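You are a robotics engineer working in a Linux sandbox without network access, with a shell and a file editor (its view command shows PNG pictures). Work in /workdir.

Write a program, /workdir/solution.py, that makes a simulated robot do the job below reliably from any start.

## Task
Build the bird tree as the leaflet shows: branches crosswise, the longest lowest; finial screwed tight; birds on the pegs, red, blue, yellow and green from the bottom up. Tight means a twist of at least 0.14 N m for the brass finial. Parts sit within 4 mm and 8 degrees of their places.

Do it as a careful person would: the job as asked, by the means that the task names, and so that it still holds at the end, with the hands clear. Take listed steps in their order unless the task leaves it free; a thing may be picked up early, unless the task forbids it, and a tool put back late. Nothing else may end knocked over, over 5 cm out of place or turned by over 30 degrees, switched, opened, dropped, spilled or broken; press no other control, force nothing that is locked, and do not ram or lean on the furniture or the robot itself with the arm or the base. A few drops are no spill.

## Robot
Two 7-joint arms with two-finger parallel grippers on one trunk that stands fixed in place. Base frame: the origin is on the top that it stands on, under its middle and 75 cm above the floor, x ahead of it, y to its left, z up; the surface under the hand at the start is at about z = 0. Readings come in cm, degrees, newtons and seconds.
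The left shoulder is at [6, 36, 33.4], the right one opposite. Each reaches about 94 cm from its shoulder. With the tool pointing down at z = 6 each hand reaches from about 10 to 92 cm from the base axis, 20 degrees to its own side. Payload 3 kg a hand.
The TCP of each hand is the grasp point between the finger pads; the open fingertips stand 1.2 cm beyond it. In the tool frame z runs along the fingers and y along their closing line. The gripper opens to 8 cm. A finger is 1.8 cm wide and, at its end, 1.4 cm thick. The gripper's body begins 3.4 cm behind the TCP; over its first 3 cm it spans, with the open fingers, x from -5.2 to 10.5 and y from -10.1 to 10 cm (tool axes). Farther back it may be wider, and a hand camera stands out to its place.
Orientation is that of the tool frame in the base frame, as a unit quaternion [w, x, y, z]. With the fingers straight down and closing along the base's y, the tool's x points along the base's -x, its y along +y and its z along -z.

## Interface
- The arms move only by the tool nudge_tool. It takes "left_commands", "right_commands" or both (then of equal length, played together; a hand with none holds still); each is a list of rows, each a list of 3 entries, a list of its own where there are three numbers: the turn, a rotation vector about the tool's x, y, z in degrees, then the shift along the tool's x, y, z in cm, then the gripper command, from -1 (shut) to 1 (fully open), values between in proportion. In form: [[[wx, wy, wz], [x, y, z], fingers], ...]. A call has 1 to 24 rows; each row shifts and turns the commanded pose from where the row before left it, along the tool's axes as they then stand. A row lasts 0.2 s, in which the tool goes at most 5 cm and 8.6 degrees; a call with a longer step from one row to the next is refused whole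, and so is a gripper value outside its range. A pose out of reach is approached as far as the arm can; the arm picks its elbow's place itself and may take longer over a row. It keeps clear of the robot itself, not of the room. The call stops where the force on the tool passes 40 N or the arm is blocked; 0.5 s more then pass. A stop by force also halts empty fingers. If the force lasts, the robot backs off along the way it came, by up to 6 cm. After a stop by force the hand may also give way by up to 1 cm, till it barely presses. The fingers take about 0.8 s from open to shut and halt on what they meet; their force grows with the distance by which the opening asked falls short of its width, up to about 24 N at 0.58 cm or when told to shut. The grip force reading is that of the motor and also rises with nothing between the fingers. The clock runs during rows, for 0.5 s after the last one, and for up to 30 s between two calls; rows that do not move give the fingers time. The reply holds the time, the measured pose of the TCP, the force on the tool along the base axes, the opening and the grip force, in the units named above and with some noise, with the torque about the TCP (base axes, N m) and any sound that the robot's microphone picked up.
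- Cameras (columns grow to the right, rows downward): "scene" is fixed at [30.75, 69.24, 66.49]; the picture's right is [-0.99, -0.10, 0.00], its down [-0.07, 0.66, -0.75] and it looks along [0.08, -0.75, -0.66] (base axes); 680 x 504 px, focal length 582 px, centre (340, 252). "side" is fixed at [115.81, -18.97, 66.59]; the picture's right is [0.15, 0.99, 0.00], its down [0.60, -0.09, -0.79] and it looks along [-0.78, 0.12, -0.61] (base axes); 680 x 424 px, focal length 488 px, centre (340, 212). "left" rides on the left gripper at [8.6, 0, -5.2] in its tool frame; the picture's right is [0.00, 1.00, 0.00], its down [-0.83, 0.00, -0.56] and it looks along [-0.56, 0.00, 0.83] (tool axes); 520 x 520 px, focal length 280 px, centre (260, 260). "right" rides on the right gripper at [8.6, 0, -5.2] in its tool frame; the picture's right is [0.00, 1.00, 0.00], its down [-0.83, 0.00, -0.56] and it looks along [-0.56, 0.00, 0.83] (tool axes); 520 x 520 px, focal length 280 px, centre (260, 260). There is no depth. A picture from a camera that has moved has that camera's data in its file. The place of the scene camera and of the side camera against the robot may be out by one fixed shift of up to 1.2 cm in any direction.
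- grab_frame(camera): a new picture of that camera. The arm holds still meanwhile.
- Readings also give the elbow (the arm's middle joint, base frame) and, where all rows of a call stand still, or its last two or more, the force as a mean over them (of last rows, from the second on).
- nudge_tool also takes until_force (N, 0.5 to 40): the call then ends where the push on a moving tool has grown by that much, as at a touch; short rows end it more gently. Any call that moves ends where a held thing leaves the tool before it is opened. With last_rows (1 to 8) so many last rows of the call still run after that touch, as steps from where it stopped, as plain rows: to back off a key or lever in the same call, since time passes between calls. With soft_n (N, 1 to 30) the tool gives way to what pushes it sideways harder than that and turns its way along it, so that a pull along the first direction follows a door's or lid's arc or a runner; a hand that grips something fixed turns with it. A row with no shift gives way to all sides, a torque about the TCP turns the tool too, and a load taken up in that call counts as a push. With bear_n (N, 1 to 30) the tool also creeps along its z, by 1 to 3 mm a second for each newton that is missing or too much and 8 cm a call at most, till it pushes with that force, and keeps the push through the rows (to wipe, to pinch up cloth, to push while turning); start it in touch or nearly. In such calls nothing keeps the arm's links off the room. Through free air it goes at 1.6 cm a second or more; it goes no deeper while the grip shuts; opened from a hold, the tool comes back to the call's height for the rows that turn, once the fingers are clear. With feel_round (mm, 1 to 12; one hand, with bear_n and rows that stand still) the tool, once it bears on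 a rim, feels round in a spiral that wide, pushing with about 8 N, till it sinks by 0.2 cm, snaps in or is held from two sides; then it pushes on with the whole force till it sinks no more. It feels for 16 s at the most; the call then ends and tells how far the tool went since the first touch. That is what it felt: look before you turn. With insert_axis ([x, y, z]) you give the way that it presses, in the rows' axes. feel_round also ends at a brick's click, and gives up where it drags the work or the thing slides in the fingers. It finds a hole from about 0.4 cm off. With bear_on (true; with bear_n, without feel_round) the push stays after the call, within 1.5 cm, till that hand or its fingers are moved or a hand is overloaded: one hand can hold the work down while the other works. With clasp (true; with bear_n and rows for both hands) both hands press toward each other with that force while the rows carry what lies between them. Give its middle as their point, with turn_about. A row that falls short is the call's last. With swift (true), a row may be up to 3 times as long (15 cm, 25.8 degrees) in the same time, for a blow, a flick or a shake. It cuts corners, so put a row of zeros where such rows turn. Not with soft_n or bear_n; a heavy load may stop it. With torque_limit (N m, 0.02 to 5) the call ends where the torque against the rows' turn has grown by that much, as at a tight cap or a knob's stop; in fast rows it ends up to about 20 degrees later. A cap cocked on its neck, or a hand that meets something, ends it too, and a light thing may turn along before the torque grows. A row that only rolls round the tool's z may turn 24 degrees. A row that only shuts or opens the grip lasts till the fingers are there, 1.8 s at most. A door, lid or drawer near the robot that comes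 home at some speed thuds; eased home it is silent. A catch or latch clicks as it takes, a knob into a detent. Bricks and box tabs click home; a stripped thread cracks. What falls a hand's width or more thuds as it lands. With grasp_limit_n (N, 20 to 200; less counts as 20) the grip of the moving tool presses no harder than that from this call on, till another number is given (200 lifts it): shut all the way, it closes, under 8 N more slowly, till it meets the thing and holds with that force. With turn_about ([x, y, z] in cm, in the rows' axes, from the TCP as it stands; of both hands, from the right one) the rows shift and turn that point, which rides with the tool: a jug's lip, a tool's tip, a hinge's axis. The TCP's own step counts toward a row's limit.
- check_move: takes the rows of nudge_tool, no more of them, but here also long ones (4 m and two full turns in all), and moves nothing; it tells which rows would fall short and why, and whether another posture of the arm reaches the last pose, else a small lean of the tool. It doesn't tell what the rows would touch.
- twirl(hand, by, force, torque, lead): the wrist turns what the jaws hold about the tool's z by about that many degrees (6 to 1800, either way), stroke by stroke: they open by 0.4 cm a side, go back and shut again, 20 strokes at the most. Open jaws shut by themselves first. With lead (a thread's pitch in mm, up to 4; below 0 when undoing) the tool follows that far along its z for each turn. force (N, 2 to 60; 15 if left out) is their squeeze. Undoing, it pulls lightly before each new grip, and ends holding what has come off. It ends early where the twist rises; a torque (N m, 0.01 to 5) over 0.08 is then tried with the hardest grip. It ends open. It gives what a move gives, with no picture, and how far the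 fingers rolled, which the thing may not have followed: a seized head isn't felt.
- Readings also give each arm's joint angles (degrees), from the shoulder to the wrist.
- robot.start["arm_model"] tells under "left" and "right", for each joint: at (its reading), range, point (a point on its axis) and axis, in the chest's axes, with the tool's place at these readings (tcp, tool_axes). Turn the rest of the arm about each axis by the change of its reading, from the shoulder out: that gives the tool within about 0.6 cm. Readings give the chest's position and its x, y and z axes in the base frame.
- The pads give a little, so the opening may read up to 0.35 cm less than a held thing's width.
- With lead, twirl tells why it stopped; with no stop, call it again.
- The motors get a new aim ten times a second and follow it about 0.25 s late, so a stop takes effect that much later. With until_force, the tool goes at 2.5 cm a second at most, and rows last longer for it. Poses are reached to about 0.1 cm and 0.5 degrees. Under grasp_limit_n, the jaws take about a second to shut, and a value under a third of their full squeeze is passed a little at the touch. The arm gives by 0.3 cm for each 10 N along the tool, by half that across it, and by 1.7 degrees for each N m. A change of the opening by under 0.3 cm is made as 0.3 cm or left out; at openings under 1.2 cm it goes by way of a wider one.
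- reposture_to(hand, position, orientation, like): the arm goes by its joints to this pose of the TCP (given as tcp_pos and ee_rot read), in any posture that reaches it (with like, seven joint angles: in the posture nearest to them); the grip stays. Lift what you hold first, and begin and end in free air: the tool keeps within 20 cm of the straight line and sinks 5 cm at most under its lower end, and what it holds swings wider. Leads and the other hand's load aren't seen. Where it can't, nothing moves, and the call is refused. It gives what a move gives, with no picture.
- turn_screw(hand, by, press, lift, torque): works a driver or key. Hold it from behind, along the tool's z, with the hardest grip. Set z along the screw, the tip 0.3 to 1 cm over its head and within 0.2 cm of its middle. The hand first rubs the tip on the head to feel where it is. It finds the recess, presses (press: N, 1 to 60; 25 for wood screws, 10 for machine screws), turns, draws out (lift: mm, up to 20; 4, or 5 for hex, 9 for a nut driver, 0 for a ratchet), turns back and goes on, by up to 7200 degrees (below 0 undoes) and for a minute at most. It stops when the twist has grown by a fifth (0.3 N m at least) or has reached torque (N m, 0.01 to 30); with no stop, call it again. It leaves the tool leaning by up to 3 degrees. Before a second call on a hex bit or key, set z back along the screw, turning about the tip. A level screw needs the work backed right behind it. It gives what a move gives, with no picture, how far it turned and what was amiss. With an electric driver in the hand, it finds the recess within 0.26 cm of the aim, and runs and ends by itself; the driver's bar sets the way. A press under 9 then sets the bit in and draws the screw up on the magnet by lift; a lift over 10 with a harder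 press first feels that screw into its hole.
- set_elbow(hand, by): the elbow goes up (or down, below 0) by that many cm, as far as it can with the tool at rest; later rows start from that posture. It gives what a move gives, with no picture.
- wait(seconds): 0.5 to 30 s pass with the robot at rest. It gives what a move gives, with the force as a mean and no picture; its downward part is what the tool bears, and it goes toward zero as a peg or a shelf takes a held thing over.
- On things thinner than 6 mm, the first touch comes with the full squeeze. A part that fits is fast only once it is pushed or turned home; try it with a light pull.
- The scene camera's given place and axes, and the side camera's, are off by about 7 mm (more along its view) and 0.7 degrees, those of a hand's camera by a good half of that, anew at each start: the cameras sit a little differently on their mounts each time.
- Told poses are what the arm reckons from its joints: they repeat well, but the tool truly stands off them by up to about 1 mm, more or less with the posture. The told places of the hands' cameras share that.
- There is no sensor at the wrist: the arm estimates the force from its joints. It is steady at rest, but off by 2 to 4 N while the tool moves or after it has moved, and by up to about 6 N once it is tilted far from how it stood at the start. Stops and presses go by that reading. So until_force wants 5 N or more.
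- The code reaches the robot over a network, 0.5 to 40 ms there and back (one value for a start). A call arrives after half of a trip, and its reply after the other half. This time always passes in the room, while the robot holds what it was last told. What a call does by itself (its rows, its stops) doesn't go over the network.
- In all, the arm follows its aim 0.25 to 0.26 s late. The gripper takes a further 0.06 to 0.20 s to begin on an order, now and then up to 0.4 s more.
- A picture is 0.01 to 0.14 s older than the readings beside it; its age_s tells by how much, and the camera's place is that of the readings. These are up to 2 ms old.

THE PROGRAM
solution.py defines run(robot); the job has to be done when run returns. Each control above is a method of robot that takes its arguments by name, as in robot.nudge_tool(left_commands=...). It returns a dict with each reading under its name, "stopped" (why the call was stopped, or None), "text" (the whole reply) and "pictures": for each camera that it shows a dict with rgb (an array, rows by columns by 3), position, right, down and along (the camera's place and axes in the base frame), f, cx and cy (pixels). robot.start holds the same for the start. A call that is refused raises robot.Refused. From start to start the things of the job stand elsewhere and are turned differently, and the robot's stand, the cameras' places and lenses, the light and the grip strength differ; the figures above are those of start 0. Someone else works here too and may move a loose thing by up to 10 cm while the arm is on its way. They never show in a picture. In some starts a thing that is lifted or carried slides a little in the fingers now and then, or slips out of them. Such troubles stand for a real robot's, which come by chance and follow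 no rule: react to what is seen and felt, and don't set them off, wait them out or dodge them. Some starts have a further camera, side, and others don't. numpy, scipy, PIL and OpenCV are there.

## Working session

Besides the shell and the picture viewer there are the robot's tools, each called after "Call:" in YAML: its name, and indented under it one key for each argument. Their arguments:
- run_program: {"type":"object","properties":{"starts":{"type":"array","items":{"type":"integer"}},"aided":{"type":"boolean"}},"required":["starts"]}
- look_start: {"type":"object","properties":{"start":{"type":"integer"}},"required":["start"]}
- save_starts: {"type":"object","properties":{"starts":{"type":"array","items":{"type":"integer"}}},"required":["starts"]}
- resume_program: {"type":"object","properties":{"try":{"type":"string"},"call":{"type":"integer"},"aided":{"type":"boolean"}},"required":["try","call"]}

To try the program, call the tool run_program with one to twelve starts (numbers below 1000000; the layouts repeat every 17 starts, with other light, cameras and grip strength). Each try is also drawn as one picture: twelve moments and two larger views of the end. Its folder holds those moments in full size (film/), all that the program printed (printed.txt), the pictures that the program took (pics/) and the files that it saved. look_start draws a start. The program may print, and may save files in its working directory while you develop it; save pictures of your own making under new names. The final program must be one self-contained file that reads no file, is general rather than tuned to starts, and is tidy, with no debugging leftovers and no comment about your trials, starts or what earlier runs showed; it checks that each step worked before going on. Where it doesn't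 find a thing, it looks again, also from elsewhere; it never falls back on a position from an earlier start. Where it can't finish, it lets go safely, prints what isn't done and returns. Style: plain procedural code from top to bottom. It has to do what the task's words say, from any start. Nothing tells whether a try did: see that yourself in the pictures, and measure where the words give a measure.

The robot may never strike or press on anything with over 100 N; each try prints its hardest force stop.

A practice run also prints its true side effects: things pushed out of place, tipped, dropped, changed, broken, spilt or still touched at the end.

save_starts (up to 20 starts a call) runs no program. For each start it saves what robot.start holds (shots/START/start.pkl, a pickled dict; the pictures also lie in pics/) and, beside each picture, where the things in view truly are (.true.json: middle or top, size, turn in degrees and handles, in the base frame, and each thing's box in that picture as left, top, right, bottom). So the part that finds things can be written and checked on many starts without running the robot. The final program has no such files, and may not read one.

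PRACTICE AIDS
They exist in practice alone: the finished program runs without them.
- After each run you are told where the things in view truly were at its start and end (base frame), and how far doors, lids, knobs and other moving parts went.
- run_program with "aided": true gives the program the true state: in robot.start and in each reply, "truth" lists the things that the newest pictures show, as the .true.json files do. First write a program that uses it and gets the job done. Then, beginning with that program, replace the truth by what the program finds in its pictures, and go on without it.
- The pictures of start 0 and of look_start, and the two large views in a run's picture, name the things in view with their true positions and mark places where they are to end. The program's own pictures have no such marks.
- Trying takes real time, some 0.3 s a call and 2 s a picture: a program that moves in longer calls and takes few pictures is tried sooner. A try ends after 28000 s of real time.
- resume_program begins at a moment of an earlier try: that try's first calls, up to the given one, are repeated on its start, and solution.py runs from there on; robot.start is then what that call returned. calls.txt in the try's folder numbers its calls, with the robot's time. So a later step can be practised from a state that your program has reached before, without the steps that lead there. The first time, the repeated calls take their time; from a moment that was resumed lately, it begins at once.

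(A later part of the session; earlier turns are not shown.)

```bash
cd /workdir; cat src/i_act.py
```

```text
# ---------------------------------------------------------------- keeping track of the parts

GOOD_MATCH, FAIR_MATCH, POOR_MATCH = 0.68, 0.55, 0.42


def shows(part, pose, view):
    """Whether a picture has a clear sight of a part's middle."""
    middle = centre_of(part.shape, pose)[None]
    seen = apply(inv(eye_of(view)), middle)
    hidden = any(crossing(seen, np.zeros(3), box_planes(box))[1][0] for box in covers_for(part, pose)(view))
    return not hidden and pick_pixels(view.free, project(view, middle))[0]


def lose(part, place):
    part.hand, part.pose, part.built, part.last_place = None, None, False, place


def refit(part, views):
    """Fits a loose part anew to close pictures; it counts as lost if it is not there any more."""
    place, heading = centre_of(part.shape, part.pose), long_axis(part, part.pose)[0]
    fit = settled(part, part.pose, views)
    for enough, lifted in ((GOOD_MATCH, False), (FAIR_MATCH + 0.05, True)):
        if fit[1] < enough:
            fit = max(fit, fit_at(part, place, heading, views, lifted), key=lambda fit: fit[1])
    part.pose = fit[0]
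    if fit[1] < FAIR_MATCH:
        lose(part, place)


def notice_changes(place, views):
    """Fits those loose parts near a place anew that the pictures do not show just where they were."""
    for part in job.parts:
        pose = part.pose
        if pose is not None and not part.built and norm((centre_of(part.shape, pose) - place)[:2]) < 16:
            clear = [view for view in views if shows(part, pose, view)]
            cover = colour_cover(part.shape.pieces[:1], pose[None], clear, part.kind)[0]
            if len(clear) > 1 and cover < 0.7:
                refit(part, clear)
                if part.pose is None and cover > 0.25:
                    part.pose = pose


def search(part):
    """Looks for a lost part: first where it was last, then all over the table, then from in between."""
    around = floor_grid(np.array([-6.0, 6]), np.array([-6.0, 6]), 0).reshape(-1, 3) + part.last_place * (1, 1, 0)
    views = []
    for spots in (list(around), table_spots((-9, 11), (-36, -18, 0, 18, 36)),
                  table_spots((-20, 1, 18), (-48, -27, -9, 9, 27, 48))):
        views += views_of_table(spots, 28)
        notice_changes(part.last_place, views[:len(around)])
        find_parts(views, FAIR_MATCH, lifts=(0, 1.2))
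        if part.pose is not None:
            return
    raise Failure("the %s was not found" % part.name)


def is_held(part):
    return job.now[part.hand + "_width"] > 0.6 * part.width


def check_hold(part):
    if not is_held(part):
        lose(part, tool_pose(part.hand)[:3, 3])
        raise Setback("it slipped out of the fingers")


def fit_held(part, start, views, spread):
    """A held part's pose in the hand, fitted from a guess on, with its match and how swollen it looks."""
    covers = covers_for(part, views[0].tool @ start)
    pivot = shift(*centre_of(part.shape, start) * (part.shape.outline[0] == 0))

    def posed(numbers):
        return pivot @ nudge(numbers[:6] * spread[:6]) @ inv(pivot) @ start

    def swelling(numbers):
        return (part.swelling or 0) + numbers[6] * spread[6]

    def placing(numbers, view):
        return inv(eye_of(view)) @ view.tool @ posed(numbers) @ swell(part.shape, swelling(numbers))

    numbers, quality, _ = fit_edges(part.shape, placing, 7, views, part.kind, covers)
    return posed(numbers), quality, swelling(numbers)


def fit_in_hand(part, views):
    """Fits a held part to its hand's pictures; it stays near where it was unless it has plainly slid or turned."""
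    check_hold(part)
    swelling = 1.0 if part.swelling is None else 0.3
    narrow, wide = (0.07, 0.05, 0.07, 1.2, 1.5, 2, swelling), (0.4, 0.08, 0.4, 3, 8, 5, 0.3)
    pose, quality, swelling = fit_held(part, part.in_hand, views, narrow)
    pivot, down = shift(*centre_of(part.shape, pose) * (part.shape.outline[0] == 0)), -views[0].tool[2, :3] * (1, 0, 1)
    starts = [pose, moved(pose, down), *(pivot @ turn("y", angle) @ inv(pivot) @ pose for angle in (-14, 14))]
    other = max((fit_held(part, start, views, wide) for start in starts), key=lambda fit: fit[1])[0]
    other, better, _ = fit_held(part, other, views, (0.2, 0.05, 0.2, 1.2, 3, 2, 0.3))
    if better > quality + 0.06:
        pose, quality = other, better
    elif part.swelling is None:
        part.swelling = swelling
    if part.kind == "stem":
        pose = pose @ turn("z", (heading_of(pose[1]) + 45) % 90 - 45)  # The flat pads square it up.
    part.in_hand = pose
    return quality


def fit_mate(part, views):
    """Fits the thing that a part is to go on to the pictures of the hand that brings it."""
    mate = mate_of(part)
    tilt = 3.0 if sum(other.built for other in job.parts if other.kind == part.kind) == 1 else 1.0
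    spread = {None: (0.1, 0.1, 0.05, 0, 0, 0.3), "stem": (0.15, 0.15, 0.07, 0.8, 0.8, 2),
              "branch": (0.15, 0.15, 0.12, 0.5, tilt, 2.5)}
    pose, quality = fit_pose(mate.shape, mate.seat, views, spread[mate.kind], mate.kind, covers_for(mate, mate.seat))
    if quality > POOR_MATCH:
        mate.pose = pose
    return quality


# ---------------------------------------------------------------- taking hold and letting go

PAD_GIVE = 0.12


def move(hand, goal, pace=4.0):
    stopped = slide(hand, goal, pace)
    if stopped:
        raise Setback(stopped)


def feel_to(hand, goal, pace, force):
    """Moves toward a pose till something is touched; tells how far short of it that was."""
    stopped = slide(hand, goal, pace, until_force=force)
    if stopped and "left the tool" in stopped:
        raise Setback(stopped)
    return norm(goal[:3, 3] - tool_pose(hand)[:3, 3]) if stopped else 0.0


def withdraw(hand, distance):
    """Takes the hand away from what it is close to, upward or backward, whichever leaves more room."""
    job.moving, tool = hand, job.aim[hand]
    ways = [up * np.array([0, 0, 1]) - (1 - up) * tool[:3, 2] for up in (1, 0.5, 0)]
    steps = np.linspace(0, distance, 7)[1:]
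    paths = [np.array([moved(tool, way / norm(way) * step) for step in steps]) for way in ways]
    cloud, boxes = carried_cloud(hand), obstacles(hand)
    move(hand, max(paths, key=lambda path: -np.exp(-4 * least_gap(path, cloud, boxes)).sum())[-1], 1.5)


def views_beside(hand, tool, back):
    """Pictures from either side, some way behind a pose that the tool is to reach."""
    park(HANDS[hand == "left"])
    steps, cloud, boxes = sidesteps(back), carried_cloud(hand), obstacles(hand)
    for side, more in product((0, 1), (1.5, 2.1)):
        wider = list(steps)
        wider[side] = sidesteps(back)[side] * np.array([1, more, 1])
        roomy = least_gap(tool[None] @ shift(*wider[side]), cloud, boxes)[0] > 0.9
        if roomy and np.isfinite(best_postures(hand, tool[None], 0.3, wider)[1][0]):
            steps = wider
    go_to(hand, tool, steps)
    first = look(hand)
    move(hand, tool @ shift(*steps[1]))
    return [first, look(hand)]


def widest_opening(hand, part, tool, width):
    """How far the jaws can open round a part without touching anything else."""
    more = np.array([0, 0.3, 0.6, 0.9, 1.2])
    room = room_for(hand, part, np.array([tool] * len(more)), width + more, [(0, 0, 0), (0, 0, -2), (0, 0, -4)])
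    return width + JAW_ROOM + more[room > 0.7 * min(room[0], 0.4)].max(initial=0)


def pick_up(part):
    """Chooses a grasp, looks at the part from just behind it, takes it and lifts it."""
    hand, grasp = choose_grasp(part, HANDS)
    if hand is None:
        job.failed = []
        lose(part, centre_of(part.shape, part.pose))
        raise Setback("there is no room to take it")
    tool = part.pose @ grasp.taken
    set_opening(hand, widest_opening(hand, part, tool, grasp.width))
    views = views_beside(hand, tool, LOOK_BACK)
    refit(part, views)
    notice_changes(tool[:3, 3], views)
    find_parts(views, GOOD_MATCH)
    if part.pose is None:
        raise Setback("it is not where it was")
    _, grasp = choose_grasp(part, [hand], like=tool)
    if grasp is None or norm((part.pose @ grasp.taken - tool)[:3, 3]) > 2.5:
        raise Setback("it lies otherwise than it did")
    tool = part.pose @ grasp.taken
    opening = widest_opening(hand, part, tool, grasp.width)
    if abs(opening - job.now[hand + "_width"]) > 0.25:
        set_opening(hand, opening)
    move(hand, tool @ shift(z=1 - LOOK_BACK))
    if feel_to(hand, tool, 0.5, 7) > 0.35:
        raise Setback("the hand met something on its way")
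    reached = tool_pose(hand)
    width = set_opening(hand, 0) + PAD_GIVE
    if abs(width - grasp.width) > min(0.35, 0.55 * grasp.width):
        set_opening(hand, opening)
        raise Setback("the jaws closed to %.1f cm instead of %.1f cm" % (width, grasp.width))
    part.hand, part.width, part.in_hand = hand, grasp.width, inv(grasp.held)
    part.swelling, part.misses, part.cramped = None, 0, False
    part.in_hand[[0, 2], 3] += (inv(reached) @ tool)[[0, 2], 3]
    withdraw(hand, 3)
    fit_in_hand(part, [look(hand)])


def let_go(part, back):
    """Opens the jaws and backs off."""
    hand, tool = part.hand, job.aim[part.hand]
    set_opening(hand, widest_opening(hand, part, tool, part.width))
    part.hand, part.pose = None, tool @ part.in_hand
    move(hand, tool @ shift(z=-back), 1.0)


def put_down(part):
    """Puts a held part on a free spot of the board, upright if the grasp allows."""
    hand, (tool, upright) = part.hand, choose_stopover(part)
    if tool is None:
        raise Setback("there is no room to put it down")
    go_to(hand, tool, [(0, 0, -4)])
    move(hand, tool @ shift(z=-1.5))
    check_hold(part)
    feel_to(hand, tool, 0.25, 5)
    let_go(part, LOOK_BACK)
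    if upright:
        part.pose = shift(*part.pose[:2, 3], BOARD_TOP) @ turn("z", heading_of(part.pose[:, 0]))


# ---------------------------------------------------------------- putting a part in its place

THREAD_PITCH, TIGHT_TWIST, LEAST_TURNS = 1.0, 0.2, 4.5


def choose_seat(part, like=None):
    """The best seat for a held part and the height above it to let go at, or None. With like, one near that seat."""
    poses, entry = seats(part)
    cost, drop = (values[0] for values in mount_costs(part.hand, part, inv(part.in_hand)[None], np.array([part.width])))
    if like is not None:
        alike = (norm(rotation_between(like, poses), axis=1) < 20) & (norm((poses - like)[:, :3, 3], axis=1) < 2)
        cost[~(alike & can_slide_to(part.hand, raised(poses @ inv(part.in_hand), poses[0], entry)))] = np.inf
    return (poses[cost.argmin()], drop[cost.argmin()]) if np.isfinite(cost.min()) else (None, None)


def height_above(part, seat, axis):
    return ((tool_pose(part.hand) @ part.in_hand - seat)[:3, 3]) @ axis[:3, 2]


def has_turned(part, view):
    """Whether a held part has plainly given way in the fingers; only then is its new place noted."""
    before = part.in_hand
    quality = fit_in_hand(part, [view])
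    twist = rotation_between(before, part.in_hand)[:2 if part.kind in ROUND_KINDS else 3]
    slid = norm(centre_of(part.shape, part.in_hand) - centre_of(part.shape, before))
    if quality > 0.45 and (norm(twist) > 9 or slid > 0.55):
        return True
    part.in_hand = before
    return False


def branch_sag(bird, seat, view):
    """How far a lowered bird has pushed its branch down, which it does when it misses the peg."""
    branch, spread = mate_of(bird), (0.05, 0.05, 0.03, 0.3, 3, 0.7)
    pose = fit_pose(branch.shape, branch.pose, [view], spread, "branch", covers_for(branch, branch.pose))[0]
    return (seat - pose @ inv(branch.pose) @ seat)[2, 3]


def trial_seats(part, seat):
    """A seat, then ever farther places on a spiral round it.

    For the close-fitting stem the spiral is finer and drawn out along the fingers, and it is also turned a little.
    A bird gets one trial for each look, since a miss shifts its branch.
    """
    if part.kind == "stem":
        spacing, count, twist = (0.07, 0.036, 0), 36, 1.3
    else:
        spacing, count, twist = (0.09, 0.09, 0), 1 if part.kind in BIRD_COLOURS else 12, 0
    axes = turn("z", heading_of((seat @ inv(part.in_hand))[:, 2]))[:3, :3]
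    offsets = [axes @ (turn("z", 137.5 * k)[:3, 0] * spacing) * np.sqrt(k) for k in range(count)]
    return [moved(seat, offset) @ turn("z", twist * ((k + 1) % 3 - 1)) for k, offset in enumerate(offsets)]


def thread_on(part, seat, drop):
    """Lowers a held part onto its mate, and tries again close by when it meets a rim."""
    hand, (poses, entry) = part.hand, seats(part)
    axis = poses[0]
    engaged = entry - {"stem": 0.6, "spacer": 1.3, "branch": 1.3, "finial": -0.1}.get(part.kind, 0.5)
    for trial in trial_seats(part, seat):
        aim = trial @ inv(part.in_hand)
        move(hand, raised(aim, axis, entry + 0.4), 1.0)
        feel_to(hand, raised(aim, axis, max(drop, engaged - 0.5, 0.05)), 0.15, 5)
        if height_above(part, seat, axis) < engaged:
            view = look(hand)
            if has_turned(part, view):
                break
            if part.kind not in BIRD_COLOURS or branch_sag(part, seat, view) < 0.6 + 0.1 * part.misses:
                if drop < engaged - 0.5:
                    feel_to(hand, raised(aim, axis, drop), 0.3, 8)
                return
        move(hand, raised(aim, axis, entry + 0.4), 1.0)
    move(hand, raised(aim, axis, entry + HOVER), 1.0)
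    part.misses += 1
    raise Setback("it would not go on")


def twirl(hand, by, **options):
    """Turns the finial along its thread; tells how far, and why that ended early, if so."""
    reply = call("twirl", hand=hand, by=by, force=20, lead=np.sign(by) * THREAD_PITCH, **options)
    job.aim[hand], job.grip[hand] = tool_pose(hand), job.now[hand + "_width"] / 4 - 1
    return reply.get("fingers rolled", 0), reply["stopped"] or ""


def screw_tight(part):
    """Turns the finial till it is tight after enough turns; where it binds early, backs it off and starts again."""
    hand, turned = part.hand, 0
    for _ in range(9):
        rolled, stopped = twirl(hand, 720, torque=TIGHT_TWIST)
        turned += rolled
        if "rose to the torque" in stopped and turned > 360 * LEAST_TURNS:
            return
        if stopped and rolled < 45:
            twirl(hand, -min(turned + 90, 1800))
            turned = 0
    let_go(part, AIM_BACK)
    raise Failure("the finial does not screw down tight")


def is_seated(part, views):
    """Whether some pictures show a part on its seat."""
    fit_mate(part, views)
    seat = mate_of(part).pose @ inv(mate_of(part).seat) @ part.seat
    spread = (0.15, 0.15, 0.25, 2, 2, 0 if part.kind in ROUND_KINDS else 4)
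    pose, quality = fit_pose(part.shape, seat, views, spread, part.kind, covers_for(part, seat))
    off = norm(centre_of(part.shape, pose) - centre_of(part.shape, seat))
    return quality > POOR_MATCH and off < 0.45 and norm(rotation_between(seat, pose)[:2]) < 8


def confirm(part, hand):
    """Looks at a part's seat from one side after another till it is seen there."""
    part.pose, part.built = part.seat, True
    middle, headings = centre_of(part.shape, part.seat), range(0, 360, 30)
    poses = np.vstack([view_poses(middle, 20, headings, (-60, -45)), view_poses(middle, 27, headings, (-50, -25))])
    extra, views = np.repeat([0.0, 3.0], len(poses) // 2), []
    for hand in [hand] * 4 + [HANDS[hand == "left"]] * 3:
        view = look_from(hand, poses, extra)
        if view is not None:
            views.append(view)
            extra += np.where(norm(rotation_between(view.tool, poses), axis=1) < 40, np.inf, 0)
            if len(views) > 1 and is_seated(part, views[-2:]):
                return
    lose(part, part.seat[:3, 3])
    raise Setback("it is not seen in its place")


def mount(part):
    """Puts a held part in its place; false if it is not held in a way that allows that."""
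    hand = part.hand
    seat, drop = choose_seat(part)
    if seat is None or part.misses > 1:
        return False
    poses, entry = seats(part)
    views = views_beside(hand, raised(seat @ inv(part.in_hand), poses[0], entry + HOVER), AIM_BACK)
    fit_in_hand(part, views)
    fit_mate(part, views)
    seat, drop = choose_seat(part, like=seat)
    if seat is None:
        raise Setback("it cannot go on as it is held")
    hover = raised(seat @ inv(part.in_hand), poses[0], entry + HOVER)
    move(hand, hover @ shift(z=-AIM_BACK))
    move(hand, hover, 1.5)
    try:
        thread_on(part, seat, -0.3 if part.kind == "stem" else drop)
    except Setback:
        if part.hand is None or is_held(part) or part.kind == "finial":
            raise
    if part.kind == "finial":
        screw_tight(part)
    let_go(part, AIM_BACK)
    if part.kind in ("stem", *ROUND_KINDS):
        seat = seats(part)[0][0]
    part.seat = mate_of(part).seat @ inv(mate_of(part).pose) @ seat
    confirm(part, hand)
    return True


# ---------------------------------------------------------------- the job

def held_part():
    return next((part for part in job.parts if part.hand is not None), None)


def recover(part):
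    """After a setback: notes a lost part and takes the hand out of any tight spot."""
    hand = job.moving
    try:
        if held_part() is not None:
            check_hold(held_part())
    except Setback:
        set_opening(hand, 4)
    if part.pose is not None and job.tried:
        job.failed.append(job.tried)
    if least_gap(job.aim[hand][None], carried_cloud(hand), obstacles(hand))[0] < 1:
        withdraw(hand, 4)


def install(part):
    """Works on a part till it is seen in its place."""
    job.due, job.worked_out, job.failed, troubled = part, {}, [], False
    for _ in range(22):
        try:
            if troubled:
                recover(part)
            troubled = False
            if held_part() is None:
                if part.pose is None:
                    search(part)
                pick_up(next_to_take(part))
            if part.hand is not None and mount(part):
                return
            put_down(held_part())
        except Setback as trouble:
            print("%s: %s" % (part.name, trouble))
            troubled = True
    raise Failure("the %s could not be put on" % part.name)


def prepare():
    views = get_bearings()
    job.parts = kit()
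    find_parts(views, 0.5)
    job.unseen = []


def take_awkward_first(part):
    """Of the loose parts that are just like one, lets the one that leans most be the next."""
    alike = [other for other in job.parts if other.kind == part.kind and other.shape is part.shape and not other.built]
    other = max(alike, key=lambda other: -1 if other.pose is None else lean_of(other.pose) // 15)
    part.pose, other.pose = other.pose, part.pose


def look_over():
    """Looks at every bird again; one that has come off no longer counts as built."""
    for part in job.parts:
        if part.kind in BIRD_COLOURS:
            try:
                confirm(part, job.moving)
            except Setback as trouble:
                print("%s: %s" % (part.name, trouble))


def build():
    for _ in range(3):
        for part in job.parts:
            if not part.built:
                take_awkward_first(part)
                install(part)
        look_over()
        if all(part.built for part in job.parts):
            return


def clear_away(hand):
    """Sets down what a hand still holds, if need be right below it, and takes the arm to its rest."""
    for part in [part for part in job.parts if part.hand == hand]:
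        try:
            put_down(part)
        except Setback:
            slide(hand, shift(z=-job.aim[hand][2, 3]) @ job.aim[hand], 0.5, until_force=5)
            set_opening(hand, part.width + 1.5)
            part.hand, part.pose = None, job.aim[hand] @ part.in_hand
            withdraw(hand, LOOK_BACK)
    park(hand)


def run(robot):
    wake_up(robot)
    try:
        prepare()
        build()
    except (Setback, Failure) as trouble:
        print("Giving up: %s." % trouble)
    for hand in sorted(HANDS, key=lambda hand: hand != job.moving):
        try:
            clear_away(hand)
        except Setback as trouble:
            print("The %s arm stays where it is: %s." % (hand, trouble))
    missing = [part.name for part in job.parts if not part.built] if job.parts else ["the whole tree"]
    print("Not done: %s." % ", ".join(missing) if missing else "The bird tree is built.")
```

```bash
cd /workdir; cat src/d_see.py src/e_fit.py
```

```text
# ---------------------------------------------------------------- pictures

# Hue from and to, saturation from and to, least brightness.
COLOURS = {"red": (-12, 11, 0.5, 1, 35), "blue": (200, 228, 0.36, 1, 25), "yellow": (35, 60, 0.5, 1, 35),
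           "green": (95, 145, 0.26, 1, 20), "finial": (34, 60, 0.33, 1, 25), "spacer": (22, 40, 0.16, 0.52, 62),
           "stem": (23, 37, 0.36, 0.7, 62), "branch": (-35, 24, 0.1, 0.62, 25)}


def as_view(camera, picture):
    """A picture with its camera's told pose; that of a hand's camera is corrected by job.lens."""
    told = shift(*picture["position"])
    left, _, right = np.linalg.svd(np.stack([picture["right"], picture["down"], picture["along"]], 1))
    told[:3, :3] = left @ right
    rgb = cv2.GaussianBlur(np.asarray(picture["rgb"], np.float32), (0, 0), 0.7)
    view = SimpleNamespace(camera=camera, told=told, focal=picture["f"], rgb=rgb, kinds={},
                           centre=np.array([picture["cx"], picture["cy"]]) - 0.5, free=np.ones(rgb.shape[:2], bool))
    if camera in HANDS:
        view.tool = told @ inv(CAMERA_MOUNT)
        view.tool[:3, 3] = job.now[camera + "_tcp_pos"]
        view.told, view.opening = view.tool @ CAMERA_MOUNT, job.now[camera + "_width"]
        mask_gripper(view)
    return view


def look(camera):
    return as_view(camera, call("grab_frame", camera=camera)["pictures"][camera])


def eye_of(view):
    return view.told @ job.lens.get(view.camera, np.eye(4))


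def project(view, points, eye=None):
    local = apply(inv(eye_of(view) if eye is None else eye), points)
    return local[..., :2] / np.maximum(local[..., 2:], 0.5) * view.focal + view.centre


def pick_pixels(image, pixels, outside=0):
    """The image's values at the nearest pixels."""
    column, row = np.moveaxis(np.rint(pixels).astype(int), -1, 0)
    inside = (column >= 0) & (column < image.shape[1]) & (row >= 0) & (row < image.shape[0])
    values = image[np.where(inside, row, 0), np.where(inside, column, 0)]
    values[~inside] = outside
    return values


def paint_hull(mask, pixels):
    hull = cv2.convexHull(np.rint(np.clip(pixels, -3000, 3000) * 8).astype(np.int32))
    cv2.fillConvexPoly(mask, hull, 1, shift=3)


def mask_gripper(view):
    """Leaves out the pixels of a hand's picture that its own fingers and body cover."""
    mask = np.zeros(view.rgb.shape[:2], np.uint8)
    for box in finger_boxes(view.opening + 0.1) + [block((-2, -10, -5), (2, 10, -3.5))]:
        paint_hull(mask, project(view, apply(view.tool, skin(box, 30))))
    view.free = cv2.dilate(mask, np.ones((7, 7), np.uint8)) == 0


def floor_grid(xs, ys, z):
    return np.stack(np.broadcast_arrays(xs[:, None], ys[None, :], z), -1).astype(float)


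def board_colour(view):
    """Where a picture has the board's greyish teal, judged against the picture's own whites."""
    rgb = cv2.GaussianBlur(view.rgb, (0, 0), 1.5) + 4
    light = rgb.mean(2)
    whites = rgb[(light > np.percentile(light, 75)) & (rgb.max(2) < 252)]
    red, green, blue = np.moveaxis(np.log(rgb / np.median(whites / whites[:, 1:2], 0)), -1, 0)
    return (red - green < -0.05) & (red - green > -0.3) & (np.abs(blue - green - 0.03) < 0.12)


def locate_board(views):
    """The rough pose of the board's middle on the table, x away from the robot, and how well it matches."""
    xs, ys = np.arange(-10.0, 110), np.arange(-90.0, 90)
    grid = floor_grid(xs, ys, BOARD_TOP)
    teal = np.any([pick_pixels(board_colour(view) & view.free, project(view, grid)) for view in views], 0)
    offsets = floor_grid(np.arange(-50.0, 51), np.arange(-50.0, 51), 0)
    best = (-np.inf, None)
    for heading in np.arange(-90, 90, 1.5):
        x, y, _ = np.moveaxis(np.abs(apply(turn("z", -heading), offsets)), -1, 0)
        face = (x < BOARD_HALF[0] - 0.85) & (y < BOARD_HALF[1] - 0.85) & (np.maximum(x, y) > BASE_HALF + 1)
        weights = np.where(face, 1.0, -1.0 * ((x < BOARD_HALF[0] + 4) & (y < BOARD_HALF[1] + 4))) / face.sum()
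        match = cv2.filter2D(teal.astype(np.float32), -1, weights.astype(np.float32), borderType=cv2.BORDER_CONSTANT)
        i, j = np.unravel_index(match.argmax(), match.shape)
        if match[i, j] > best[0]:
            away = np.cos(np.radians(heading - heading_of((xs[i], ys[j])))) > 0
            best = (match[i, j], shift(xs[i], ys[j]) @ turn("z", heading if away else heading + 180))
    return best[1], best[0]


def balance_colours(hand, views):
    """Notes the colour cast of a hand's camera, as it shows on the board."""
    grid = apply(job.site, floor_grid(np.arange(-12.0, 12), np.arange(-42.0, 42), BOARD_TOP))
    colours = np.vstack([pick_pixels(view.rgb, project(view, grid))[pick_pixels(view.free, project(view, grid))]
                         for view in views]) + 1
    job.cast[hand] = (np.median(colours / colours[:, 1:2], 0) / (0.89, 1, 1.02)).astype(np.float32)


def kind_mask(view, kind):
    """Where a picture has the colour of a kind of part."""
    if not view.kinds:
        hue, strength, light = np.moveaxis(cv2.cvtColor(view.rgb / job.cast[view.camera], cv2.COLOR_RGB2HSV), -1, 0)
        hue = (hue + 60) % 360 - 60
        view.kinds = {name: (hue > first) & (hue < last) & (strength > pale) & (strength < vivid) & (light > dark)
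                      for name, (first, last, pale, vivid, dark) in COLOURS.items()}
        holes = ndimage.label(~view.kinds["spacer"])[0]
        view.kinds["spacer"] |= np.bincount(holes.ravel())[holes] < 2500
    return view.kinds[kind]


# ---------------------------------------------------------------- fitting a shape to pictures

CHROMA = (2.0 * np.eye(3) - 0.45).astype(np.float32)


def box_planes(box):
    frame, half, rounding = box
    normals = np.vstack([frame[:3, :3].T, -frame[:3, :3].T])
    return np.column_stack([normals, -normals @ frame[:3, 3] - np.tile(half + 0.8 * rounding, 2)])


def crossing(points, eye, planes):
    """Whether the sight lines through some points meet a convex piece, and whether in front of them."""
    depth = points @ planes[:, :3].T + planes[:, 3]
    rate = (eye - points) @ planes[:, :3].T
    along = -depth / np.where(np.abs(rate) < 1e-9, 1e-9, rate)
    enter, leave = np.where(rate < 0, along, -np.inf).max(1), np.where(rate >= 0, along, np.inf).min(1)
    meets = (enter < leave) & (enter < 1)
    return meets, meets & (leave > 0.002)


def through_bore(shape, eye):
    """Which edge points an eye, in the shape's frame, sees through the other end of its bore."""
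    point = shape.point
    along = (2 * (shape.middle[2] - point[:, 2]) / (eye[2] - point[:, 2] + 1e-9))[:, None]
    return norm((point + along * (eye - point))[:, :2], axis=1) < shape.bore - 0.08


def visible_edges(shape, view, seen, covers):
    """The shape's edge points that show when it has the pose seen in the camera's frame.

    Gives them with their outward directions in the picture, the pixels of edge that each
    stands for, and whether each lies on the outline.
    """
    eye = inv(seen)[:3, 3]
    front, other_front = ((facing * (eye - shape.point)).sum(1) > 0 for facing in (shape.facing, shape.other_facing))
    far_rim = (shape.piece < 0) & ~front & through_bore(shape, eye)
    index = np.flatnonzero((front != other_front) | (shape.crease & front) | far_rim)
    point, outline = shape.point[index], (front != other_front)[index]
    pixel = project(view, point, inv(seen))
    run = project(view, point + 0.1 * shape.run[index], inv(seen)) - pixel
    normal = run[:, ::-1] * (1, -1) / (norm(run, axis=1, keepdims=True) + 1e-9)
    outward = shape.facing[index] + shape.other_facing[index]
    normal *= np.where(((project(view, point + 0.01 * outward, inv(seen)) - pixel) * normal).sum(1) < 0, -1, 1)[:, None]
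    shows = (apply(seen, point)[:, 2] > 2) & pick_pixels(view.free, pixel)
    for piece, planes in enumerate(shape.planes):
        meets, hides = crossing(point, eye, planes)
        shows &= ~hides | (shape.piece[index] == piece) | far_rim[index]
        outline &= ~meets | (shape.piece[index] == piece)
    for box in covers:
        shows &= ~crossing(apply(seen, point), np.zeros(3), box_planes(box))[1]
    weight = np.minimum(10 * norm(run, axis=1), 8) * shape.stress[index]
    return point[shows], normal[shows], weight[shows], outline[shows]


def edge_peaks(view, pixel, normal, outline, reach, kind):
    """Along each line, where the picture's four likeliest edges lie, and how likely each is."""
    offsets = np.arange(-reach - 3, reach + 3.1, 0.5)
    lines = (pixel[:, None] + offsets[:, None] * normal[:, None]).astype(np.float32)
    colour = cv2.remap(view.rgb, lines, None, cv2.INTER_CUBIC, borderMode=cv2.BORDER_REPLICATE)
    slope = norm((colour[:, 2:] - colour[:, :-2]) @ CHROMA, axis=2) / (colour.mean((1, 2))[:, None] + 30)
    before, peak, after = slope[:, 4:-6], slope[:, 5:-5], slope[:, 6:-4]
    score = peak ** 2 / (peak ** 2 + 0.06 ** 2) * ((peak > before) & (peak >= after))
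    place = offsets[6:-6] + 0.25 * (before - after) / np.minimum(before - 2 * peak + after, -1e-6)
    if kind is not None:
        own = cv2.remap(kind_mask(view, kind).astype(np.float32), lines, None, cv2.INTER_LINEAR)
        inside, outside = (own[:, :-12] + own[:, 2:-10]) / 2, (own[:, 12:] + own[:, 10:-2]) / 2
        score *= np.where(outline[:, None], (0.55 + 0.45 * inside) * (1 - 0.4 * outside), 1)
    best = np.argsort(-score, 1)[:, :4]
    return np.take_along_axis(place, best, 1), np.take_along_axis(score, best, 1)


def measure_edges(shape, placing, guess, views, kind, covers, reach):
    """For all edge points in all views: the edges found, their scores and weights, and how they move with the guess."""
    found = []
    for view in views:
        seen = placing(guess, view)
        point, normal, weight, outline = visible_edges(shape, view, seen, covers(view))
        if len(point) > 3:
            pixel = project(view, point, inv(seen))
            nudged = np.array([placing(guess + step, view) for step in 0.01 * np.eye(len(guess))])
            motion = ((project(view, point, inv(nudged)) - pixel) * normal).sum(2).T / 0.01
            span = np.clip(reach * np.percentile(norm(motion, axis=1), 80), 3, 40).round()
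            found.append((*edge_peaks(view, pixel, normal, outline, span, kind), weight, motion))
    return [np.concatenate(column) for column in zip(*found)]


def search_edges(place, score, weight, motion, scale):
    """The change of the guess that brings the most edge points onto edges, by ever narrower random trials."""
    random = np.random.default_rng(0)
    some = random.choice(len(weight), 250, p=weight / weight.sum())
    place, score, motion = (values[some].astype(np.float32) for values in (place, score, motion))
    mean, spread = np.zeros(motion.shape[1]), scale ** 2 * np.eye(motion.shape[1])
    for _ in range(6):
        trials = random.multivariate_normal(mean, spread, 400).astype(np.float32)
        trials[0] = mean
        offsets = trials @ motion.T
        width = np.maximum(0.35 * offsets.std(0), 0.9)[:, None]
        match = (score / (1 + ((offsets[..., None] - place) / width) ** 2)).max(2).mean(1)
        best = trials[np.argsort(0.002 * (trials ** 2).sum(1) - match)[:30]]
        mean, spread = best.mean(0), 1.3 * np.cov(best.T) + 1e-6 * np.eye(len(mean))
    return mean


def fit_edges(shape, placing, count, views, kind=None, covers=lambda view: ()):
    """Finds count numbers, each about 0 +- 1, for which placing(numbers, view) lays the shape on the picture's edges.

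    Gives them, the share of the edges that match, and how many pixels of edge there were to match.
    """
    guess, quality, amount = np.zeros(count), 0.0, 0.0
    for reach, searching in ((2.5, True), (0.8, True), (0.2, False)):
        found = measure_edges(shape, placing, guess, views, kind, covers, reach)
        if not found:
            return guess, 0.0, 0.0
        place, score, weight, motion = found
        change = search_edges(*found, reach / 2.5) if searching else np.zeros(count)
        for width in (2.0, 1.5, 1.0, 1.0, 0.8, 0.8):
            miss = place - (motion @ change)[:, None]
            match = score * np.exp(-0.5 * (miss / width) ** 2)
            miss, match = np.take_along_axis(miss, match.argmax(1)[:, None], 1)[:, 0], match.max(1)
            weighted = motion.T * (weight * match / 4)
            change += np.linalg.solve(weighted @ motion + np.eye(count), weighted @ miss - guess - change)
        guess, quality, amount = guess + change, weight @ match / weight.sum(), weight.sum()
    return guess, quality, amount


def nudge(numbers):
    return shift(*numbers[:3]) @ spin(numbers[3:])


def calibrate(hand, views):
    """Finds the base, and with it how the hand's camera really sits on its mount; tells how well they match."""
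    shape, quality = base_shape(), 0.0
    for site_spread, lens_spread in (((1.2, 1.2, 0.1, 0, 0, 1.5), (0, 0, 0, 0, 0, 0)),
                                     ((0.3, 0.3, 0.1, 0.2, 0.2, 0.5), (0.4, 0.4, 0.5, 0.5, 0.5, 0.5)),
                                     ((0.3, 0.3, 0.1, 0.2, 0.2, 0.5), (0.3, 0.3, 0.3, 0.4, 0.4, 0.4))):
        def placing(numbers, view):
            return inv(eye_of(view) @ nudge(numbers[6:] * lens_spread)) @ job.site @ nudge(numbers[:6] * site_spread)

        numbers, quality, _ = fit_edges(shape, placing, 12, views)
        job.lens[hand] = job.lens[hand] @ nudge(numbers[6:] * lens_spread)
        site = job.site @ nudge(numbers[:6] * site_spread)
        job.site = shift(*apply(site, np.array([[0, 0, BASE_TOP]]))[0, :2]) @ turn("z", heading_of(site[:, 0]))
    for view in views:
        mask_gripper(view)
    return quality


def covers_for(part, pose):
    """The things that may hide a part at a pose, as a function that gives them in a view's camera frame."""
    others = [other for other in job.parts if other is not part]
    size = norm(part.shape.corners - part.shape.middle, axis=1).max()
    known = {}

    def covers(view):
        if id(view) not in known:
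            boxes = furniture(job.site)[:2] * (part.kind is not None) + job.leaflet
            for other in others:
                if other.hand == view.camera:
                    boxes += part_boxes(other, view.tool @ other.in_hand)
                elif other.hand is None and other.pose is not None:
                    boxes += part_boxes(other, other.pose)
            sight, back = np.linspace(eye_of(view)[:3, 3], centre_of(part.shape, pose), 16), inv(eye_of(view))
            near = [box for box in boxes if gaps(sight, [box]).min() < size + 0.7]
            known[id(view)] = [(back @ frame, half - 0.06, rounding) for frame, half, rounding in near]
        return known[id(view)]

    return covers


def centre_of(shape, pose):
    return apply(pose, shape.middle[None])[..., 0, :]


def swell(shape, amount):
    """Lets a shape seem a little larger or smaller than it is, so that blur is not taken for distance."""
    scale = 1 + amount * (0.003 if shape.outline[0] else 0.02)
    return shift(*shape.middle) @ np.diag([scale, scale, scale, 1]) @ shift(*-shape.middle)


def fit_pose(shape, pose, views, spread, kind, covers):
    """Fits a shape that may be off a pose by a spread: along its own x, y, z, and in turns about its middle."""
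    def posed(numbers):
        return pose @ shift(*shape.middle) @ nudge(numbers[:6] * spread) @ shift(*-shape.middle)

    def placing(numbers, view):
        return inv(eye_of(view)) @ posed(numbers) @ swell(shape, numbers[6])

    numbers, quality, amount = fit_edges(shape, placing, 7, views, kind, covers)
    return posed(numbers), quality * min(1.0, amount / 120)


def edge_match(shape, pose, views, kind, covers):
    """The share of a shape's edges that lie near edges of the pictures, with no fitting."""
    matched, amount = 0.0, 1.0
    for view in views:
        seen = inv(eye_of(view)) @ pose
        point, normal, weight, outline = visible_edges(shape, view, seen, covers(view))
        if len(point):
            width = max(1.2, 0.12 * view.focal / norm(seen[:3, 3]))
            place, score = edge_peaks(view, project(view, point, inv(seen)), normal, outline, round(2 * width), kind)
            matched += weight @ (score * np.exp(-0.5 * (place / width) ** 2)).max(1)
            amount += weight.sum()
    return matched / amount
```

```bash
cd /workdir; cat src/f_survey.py src/g_find.py
```

```text
# ---------------------------------------------------------------- looking around

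def view_poses(target, distance, headings, tilts):
    """Tool poses that show a point in the clear part of the hand's picture."""
    spot = CAMERA_MOUNT[:3, 3] + distance * turn("y", -20)[:3, 2]
    return np.array([shift(*target) @ pointing(*way) @ shift(*-spot) for way in product(headings, tilts)])


def open_poses(hand, poses):
    """The postures for some poses and their costs, infinite where the hand has no room."""
    postures, cost = best_postures(hand, poses)
    cost[least_gap(poses, carried_cloud(hand), obstacles(hand)) < 2] = np.inf
    return postures, cost


def look_from(hand, poses, extra_cost=0):
    """A picture from the easiest of some poses, or None if none can be reached."""
    park(HANDS[hand == "left"])
    postures, cost = open_poses(hand, poses)
    cost += extra_cost
    for k in np.argsort(cost)[:4]:
        if np.isfinite(cost[k]):
            try:
                travel(hand, poses[k], postures[k])
                return look(hand)
            except Setback:
                continue
    return None


def views_of_base(hand):
    """Pictures of the base with the hand turned in as many different ways as come easily."""
    poses = view_poses(job.site[:3, 3] + (0, 0, BASE_TOP), 22, range(0, 360, 30), (-55, -20, 18))
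    park(HANDS[hand == "left"])
    postures, cost = open_poses(hand, poses)
    chosen = [cost.argmin()]
    for _ in range(7):
        apart = np.min([norm(rotation_between(poses[k], poses), axis=1) for k in chosen], 0)
        chosen.append((apart - 20 * cost).argmax())
    views = []
    while chosen:
        k = min(chosen, key=lambda k: np.abs(postures[k] - posture(hand)).max())
        chosen.remove(k)
        views.append(look_from(hand, poses[k:k + 1]))
    return [view for view in views if view is not None]


def handiest(point):
    """The hands in the order of how easily they get above a point."""
    return sorted(HANDS, key=lambda hand: abs(norm(point[:2] - (6, 36 if hand == "left" else -36)) - 50))


def views_of_table(spots, distance):
    """Pictures looking down on some points of the table."""
    views = []
    for spot in sorted(spots, key=lambda spot: handiest(spot)[0]):
        poses = view_poses(spot, distance, range(0, 360, 30), (-20, -32, -8))
        for hand in handiest(spot):
            view = look_from(hand, poses, np.tile((0, 0.5, 0.5), 12))
            if view is not None:
                views.append(view)
                break
    return views


def table_spots(xs, ys):
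    return list(apply(job.site, floor_grid(np.array(xs), np.array(ys), 0).reshape(-1, 3)))


def find_base():
    """Finds the board, then the base on it, and calibrates the hands' cameras there; gives far and close pictures."""
    overview = [as_view(camera, picture) for camera, picture in job.robot.start["pictures"].items()]
    for attempt in range(3):
        job.site, match = locate_board(overview)
        found, leaning = bool(match > 0.5), job.site @ shift(-14.5) @ turn("y", -30)
        job.unseen = [block((-25, -50, -5), (25, 50, 5), job.site), block((-10, -37, 0), (0, 23, 31), leaning)] * found
        for hand in HANDS:
            park(hand)
        overview = [look(camera) for camera in job.robot.start["pictures"] if camera in HANDS or attempt or not found]
        if found or attempt:
            close = {}
            for hand in HANDS:
                job.lens[hand], close[hand] = np.eye(4), views_of_base(hand)
                if calibrate(hand, close[hand]) < 0.5:
                    break
                balance_colours(hand, close[hand])
            else:
                return [view for view in overview if view.camera in HANDS], close["left"] + close["right"]
            overview += sum(close.values(), [])
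    raise Setback("the base was not found")


def get_bearings():
    """Finds the base and the leaflet; gives pictures of the whole table."""
    overview, close = find_base()
    table = views_of_table(table_spots((-9, 11), (-36, -18, 0, 18, 36)), 28)
    for hand in HANDS:
        calibrate(hand, [view for view in close + table + overview if view.camera == hand])
    locate_leaflet(table + overview)
    job.ground += furniture(job.site)
    job.base = SimpleNamespace(kind=None, shape=base_shape(), pose=job.site, seat=job.site)
    return table + close
# ---------------------------------------------------------------- finding the parts

GRID_STEP = 0.4


def ground_height(points):
    """The height of the table, the board or the base under some points."""
    x, y, _ = np.moveaxis(np.abs(apply(inv(job.site), points)), -1, 0)
    on_board = (x < BOARD_HALF[0]) & (y < BOARD_HALF[1])
    return np.where(np.maximum(x, y) < BASE_HALF, BASE_TOP, BOARD_TOP * on_board)


def locate_leaflet(views):
    """Finds the leaning leaflet by the lines that frame its pictures, and notes it as an obstacle."""
    across, up = np.linspace(-20, 20, 40), np.linspace(1.5, 28.5, 24)
    lines = [(0, y, z) for y in across for z in (0.8, 9.7, 18.5, 27.2)]
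    lines += [(0, y, z) for y in (-20.2, -10.1, 0, 10.1, 20.2) for z in up if z < 27 and (z > 9.7 or y < -10 or y > 20)]
    lines = apply(turn("y", -30), np.array(lines))
    ink = []
    for view in views:
        grey = view.rgb.mean(2)
        paper = cv2.morphologyEx(grey, cv2.MORPH_CLOSE, np.ones((7, 7), np.uint8))
        ink.append(np.clip((paper - grey) / 15, 0, 1) * (paper > np.percentile(grey, 65)) * view.free)
    best = np.array([-17.5, -7.0, 0.0])
    for blur, reach, steps in ((2.5, (5, 13, 7), (21, 41, 11)), (1.0, (0.6, 0.8, 1.2), (9, 9, 9))):
        trials = np.array(list(product(*(np.linspace(b - r, b + r, n) for b, r, n in zip(best, reach, steps)))))
        frames = np.array([job.site @ shift(x, y) @ turn("z", heading) for x, y, heading in trials])
        points = apply(frames, lines)
        match = sum(pick_pixels(cv2.GaussianBlur(marks.astype(np.float32), (0, 0), blur), project(view, points)).mean(1)
                    for view, marks in zip(views, ink))
        best, frame = trials[match.argmax()], frames[match.argmax()]
    job.leaflet = [block((-3, -21.4, -1), (0.3, 21.4, 30.5), frame @ turn("y", -30))]


def top_view(views, kind, lift):
    """A grid over the table, and how much of a kind's colour the views see there on parts lifted off the ground.

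    Known parts are left out, but not wholly if a lifted part may lie across them.
    """
    grid = apply(job.site, floor_grid(np.arange(-40, 22, GRID_STEP), np.arange(-60, 59, GRID_STEP), 0))
    grid[..., 2] = ground_height(grid) + {"branch": 0.7, "stem": 1.2}.get(kind, 1.4) + lift
    seen, coloured = np.zeros((2, *grid.shape[:2]))
    for view in views:
        hidden = np.zeros(view.free.shape, np.uint8)
        for part in job.parts:
            if part.pose is not None and part.hand is None:
                for piece in part.shape.pieces[:3]:
                    paint_hull(hidden, project(view, apply(part.pose, piece)))
        trust = view.free * np.where(hidden, 0.04 * (lift > 0), 1)
        pixels = project(view, grid)
        weight = pick_pixels(trust, pixels) * (25 / norm(grid - eye_of(view)[:3, 3], axis=2)) ** 3
        seen += weight
        coloured += weight * pick_pixels(kind_mask(view, kind), pixels)
    return grid, (coloured / (seen + 0.15)).astype(np.float32)


def likely_places(grid, colour, outline, count):
    """The vacant places and headings where a patch of colour best matches a part's outline, a bar with round ends."""
    half, radius = outline
    ticks = GRID_STEP * np.arange(-int((half + radius + 2) / GRID_STEP), int((half + radius + 2) / GRID_STEP) + 1)
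    headings = np.arange(0, 180, 4) if half else [0]
    matches = []
    for heading in headings:
        along, across, _ = np.moveaxis(np.abs(apply(turn("z", -heading), floor_grid(ticks, ticks, 0))), -1, 0)
        beyond = np.hypot(np.maximum(along - half, 0), across) - radius
        inside, around = beyond < 0, (beyond > 0.5) & (beyond < 1.6)
        zones = [inside, inside & (along >= half - 1), around, around & (along >= half) & (across < radius)]
        weights = sum(sign * zone / zone.sum() for sign, zone in zip((0.5, 0.5, -0.5, -0.5), zones))
        matches.append(cv2.filter2D(colour, -1, weights.astype(np.float32)))
    match, best = np.max(matches, 0), np.argmax(matches, 0)
    places = []
    while len(places) < count and match.max() > 0.17:
        peak = np.unravel_index(match.argmax(), match.shape)
        if not is_taken(grid[peak]):
            places.append((grid[peak], headings[best[peak]] + heading_of(job.site[:, 0])))
        match[norm((grid - grid[peak])[..., :2], axis=2) < 2.2 + half / 4] = 0
    return places


def attitudes(kind, heading, slopes):
    """The ways in which a part of a kind may stand, and those in which it may lie or lean; a long one may slope."""
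    lines = [turn("z", heading) @ turn("y", -slope) for slope in slopes]
    if kind == "stem":
        return [line @ turn("y", 90) for line in lines], [line @ turn("y", -90) for line in lines]
    if kind == "branch":
        return lines, [line @ turn("x", roll) for line in lines for roll in (-25, 25, -55, 55, -90, 90, -149, 149, 180)]
    rolls = range(0, 360, 30) if kind in BIRD_COLOURS else [0]
    leans = {"spacer": (25, 60, 90), "finial": (30, 90, 120)}.get(kind, (30, 97))
    lying = [turn("z", toward) @ turn("y", lean) @ turn("z", roll)
             for lean, toward, roll in product(leans, range(0, 360, 24), rolls)]
    return [turn("z", roll) for roll in rolls], lying


def colour_cover(pieces, poses, views, kind):
    """For each pose, the share of some pieces' outer points that the views see in a kind's colour."""
    points = np.vstack([piece.mean(0) + 0.8 * (piece[::len(piece) // 12 + 1] - piece.mean(0)) for piece in pieces])
    seen, coloured = np.zeros((2, len(poses)))
    for view in views:
        pixels = project(view, apply(poses, points))
        free = pick_pixels(view.free, pixels)
        seen += free.sum(1)
        coloured += (free & pick_pixels(kind_mask(view, kind), pixels)).sum(1)
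    return coloured / (seen + 1)


def silhouette_match(shape, pose, views, kind):
    """How well the shape's silhouette and the patch of its colour there overlap, from 0 to 1."""
    shared, either = 0.0, 1.0
    for view in views:
        pieces = [project(view, apply(pose, piece)) for piece in shape.pieces]
        band = int(0.6 * view.focal / norm(centre_of(shape, pose) - eye_of(view)[:3, 3])) + 1
        left, top = np.maximum(np.vstack(pieces).min(0).astype(int) - band, 0)
        right, bottom = np.maximum(np.vstack(pieces).max(0).astype(int) + band, 0)
        free, coloured = (image[top:bottom, left:right] for image in (view.free, kind_mask(view, kind)))
        if free.size:
            inside = np.zeros(free.shape, np.uint8)
            for piece in pieces:
                paint_hull(inside, piece - (left, top))
            near = cv2.dilate(inside, np.ones((2 * band + 1, 2 * band + 1), np.uint8)) > 0
            shared += (free & coloured & (inside > 0)).sum()
            either += (free & near & (coloured | (inside > 0))).sum()
    return shared / either


def settled(part, pose, views):
    """A loose part's pose, fitted from a guess on, and its match. A round part gets its y axis level."""
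    shape, covers = part.shape, covers_for(part, pose)
    upright = lean_of(pose) < 0.1 and not shape.outline[0]
    if shape.outline[0]:
        spread = (0.25, 0.25, 0.3, 2.5, 2.5, 2)
    else:
        spread = (0.2, 0.2, 0.1, 0, 0, 9) if upright else (0.2, 0.2, 0.2, 9, 9, 9)
    pose, quality = fit_pose(shape, pose, views, spread, part.kind, covers)
    if part.kind == "spacer" and lean_of(pose) > 90:
        pose = pose @ shift(z=SPACER_HEIGHT) @ turn("x", 180)
    if part.kind in ROUND_KINDS:
        pose = shift(*pose[:3, 3]) @ turn("z", 0 if upright else heading_of(pose[:, 2])) @ turn("y", lean_of(pose))
    quality = np.sqrt(quality * silhouette_match(shape, pose, views, part.kind))
    if part.kind == "stem":
        quality *= 0.85 + 0.25 * colour_cover(shape.pieces[1:], pose[None], views, "finial")[0]
    elif not upright and lean_of(pose) > (100 if part.kind == "branch" else 0):
        quality *= 0.95
    height = clearance(shape, pose)
    if abs(height) > 0.3 and not shape.outline[0]:
        quality *= 0.93
    return moved(pose, (0, 0, -height if abs(height) < 0.3 else 0)), quality


def best_views(place, views):
    """The nearest views that show a place clearly."""
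    around = place + 1.5 * np.array(list(product((-1, 1), (-1, 1), [0])))
    views = [view for view in views if pick_pixels(view.free, project(view, around)).mean() > 0.7]
    views.sort(key=lambda view: norm(eye_of(view)[:3, 3] - place))
    reach = [norm(eye_of(view)[:3, 3] - place) for view in views]
    return [view for k, view in enumerate(views[:3]) if k < 2 or reach[k] < 1.5 * reach[0]]


def clearance(shape, poses):
    """How high a shape floats above the ground in some poses."""
    corners = apply(poses, shape.corners[::len(shape.corners) // 150 + 1])
    return (corners[..., 2] - ground_height(corners)).min(-1)


def grounded(shape, centres, turns, lifts):
    """The poses of a shape that is turned in some ways, some lifts off the ground, its middle over some points."""
    poses = np.array([shift(*centre) @ np.array(turns) @ shift(*-shape.middle) for centre in centres])
    poses[..., 2, 3] -= clearance(shape, poses)
    return np.concatenate([shift(z=lift) @ poses for lift in lifts])


def long_axis(part, pose):
    """The heading and the slope of a long part."""
    axis = pose[:3, 2 if part.kind == "stem" else 0]
    return heading_of(axis), np.degrees(np.arcsin(axis[2]))


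def fit_at(part, place, heading, views, lifted=False):
    """The best fit of a part at a place and its match, tried from the attitudes that suit its colour, then its edges.

    A lifted part may lie on other things.
    """
    shape, views = part.shape, best_views(place, views)
    if len(views) < 2:
        return None, 0.0
    steps = np.array(list(product((0, -0.35, 0.35), (0, -0.35, 0.35), [0])))
    lifts = (0, 0.5, 1, 1.7) if lifted else (0.7, 0) if part.kind == "stem" else [0]
    fits, tries = [], 2 + lifted
    for group in attitudes(part.kind, heading, np.arange(-18, 19, 4.5) if lifted else [0]):
        poses = grounded(shape, place + steps, group, lifts)
        cover = np.array([colour_cover(shape.pieces[:3], some, views, part.kind) for some in poses])
        poses = poses[cover.argmax(0), np.arange(len(group))][np.argsort(-cover.max(0))[:20]]
        poses = sorted(poses, key=lambda pose: -silhouette_match(shape, pose, views, part.kind))
        fits += [settled(part, pose, views) for pose in poses[:tries]]
    pose = max(fits, key=lambda fit: fit[1])[0]
    heading, slope = long_axis(part, pose)
    standing, lying = attitudes(part.kind, heading, [slope])
    lifts = [max(clearance(shape, pose), 0) if lifted or part.kind == "stem" else 0]
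    if part.kind in BIRD_COLOURS:
        poses = [*grounded(shape, [centre_of(shape, pose)], standing, lifts)[0],
                 *(pose @ turn("z", roll) for roll in range(15, 360, 15))]
    else:
        poses = grounded(shape, [centre_of(shape, pose)], standing + lying, lifts)[0]
    covers = covers_for(part, pose)
    poses = sorted(poses, key=lambda pose: -edge_match(shape, pose, views, part.kind, covers))
    return max(fits + [settled(part, pose, views) for pose in poses[:tries]], key=lambda fit: fit[1])


def find_parts(views, least, lifts=(0,)):
    """Gives a pose to each lost part that the views show; the best matches take their places first."""
    while True:
        lost, fits = [part for part in job.parts if part.pose is None], []
        groups = {}
        for part in lost:
            groups.setdefault((part.kind, id(part.shape)), []).append(part)
        for alike, lift in product(groups.values(), lifts):
            part, count = alike[0], len(alike) + 2 + 3 * (len(lost) < 4 and not lift)
            for place, heading in likely_places(*top_view(views, part.kind, lift), part.shape.outline, count):
                fits.append((*fit_at(part, place, heading, views, lift > 0), alike))
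        for pose, quality, alike in sorted(fits, key=lambda fit: -fit[1]):
            free = [part for part in alike if part.pose is None]
            if free and quality > least and not is_taken(centre_of(free[0].shape, pose)):
                free[0].pose = pose
        if all(part.pose is None for part in lost):
            return


def is_taken(place):
    known = [part for part in job.parts if part.pose is not None and part.hand is None]
    return any(gaps(place[None], part_boxes(part, part.pose))[0] < 0.1 for part in known)
```

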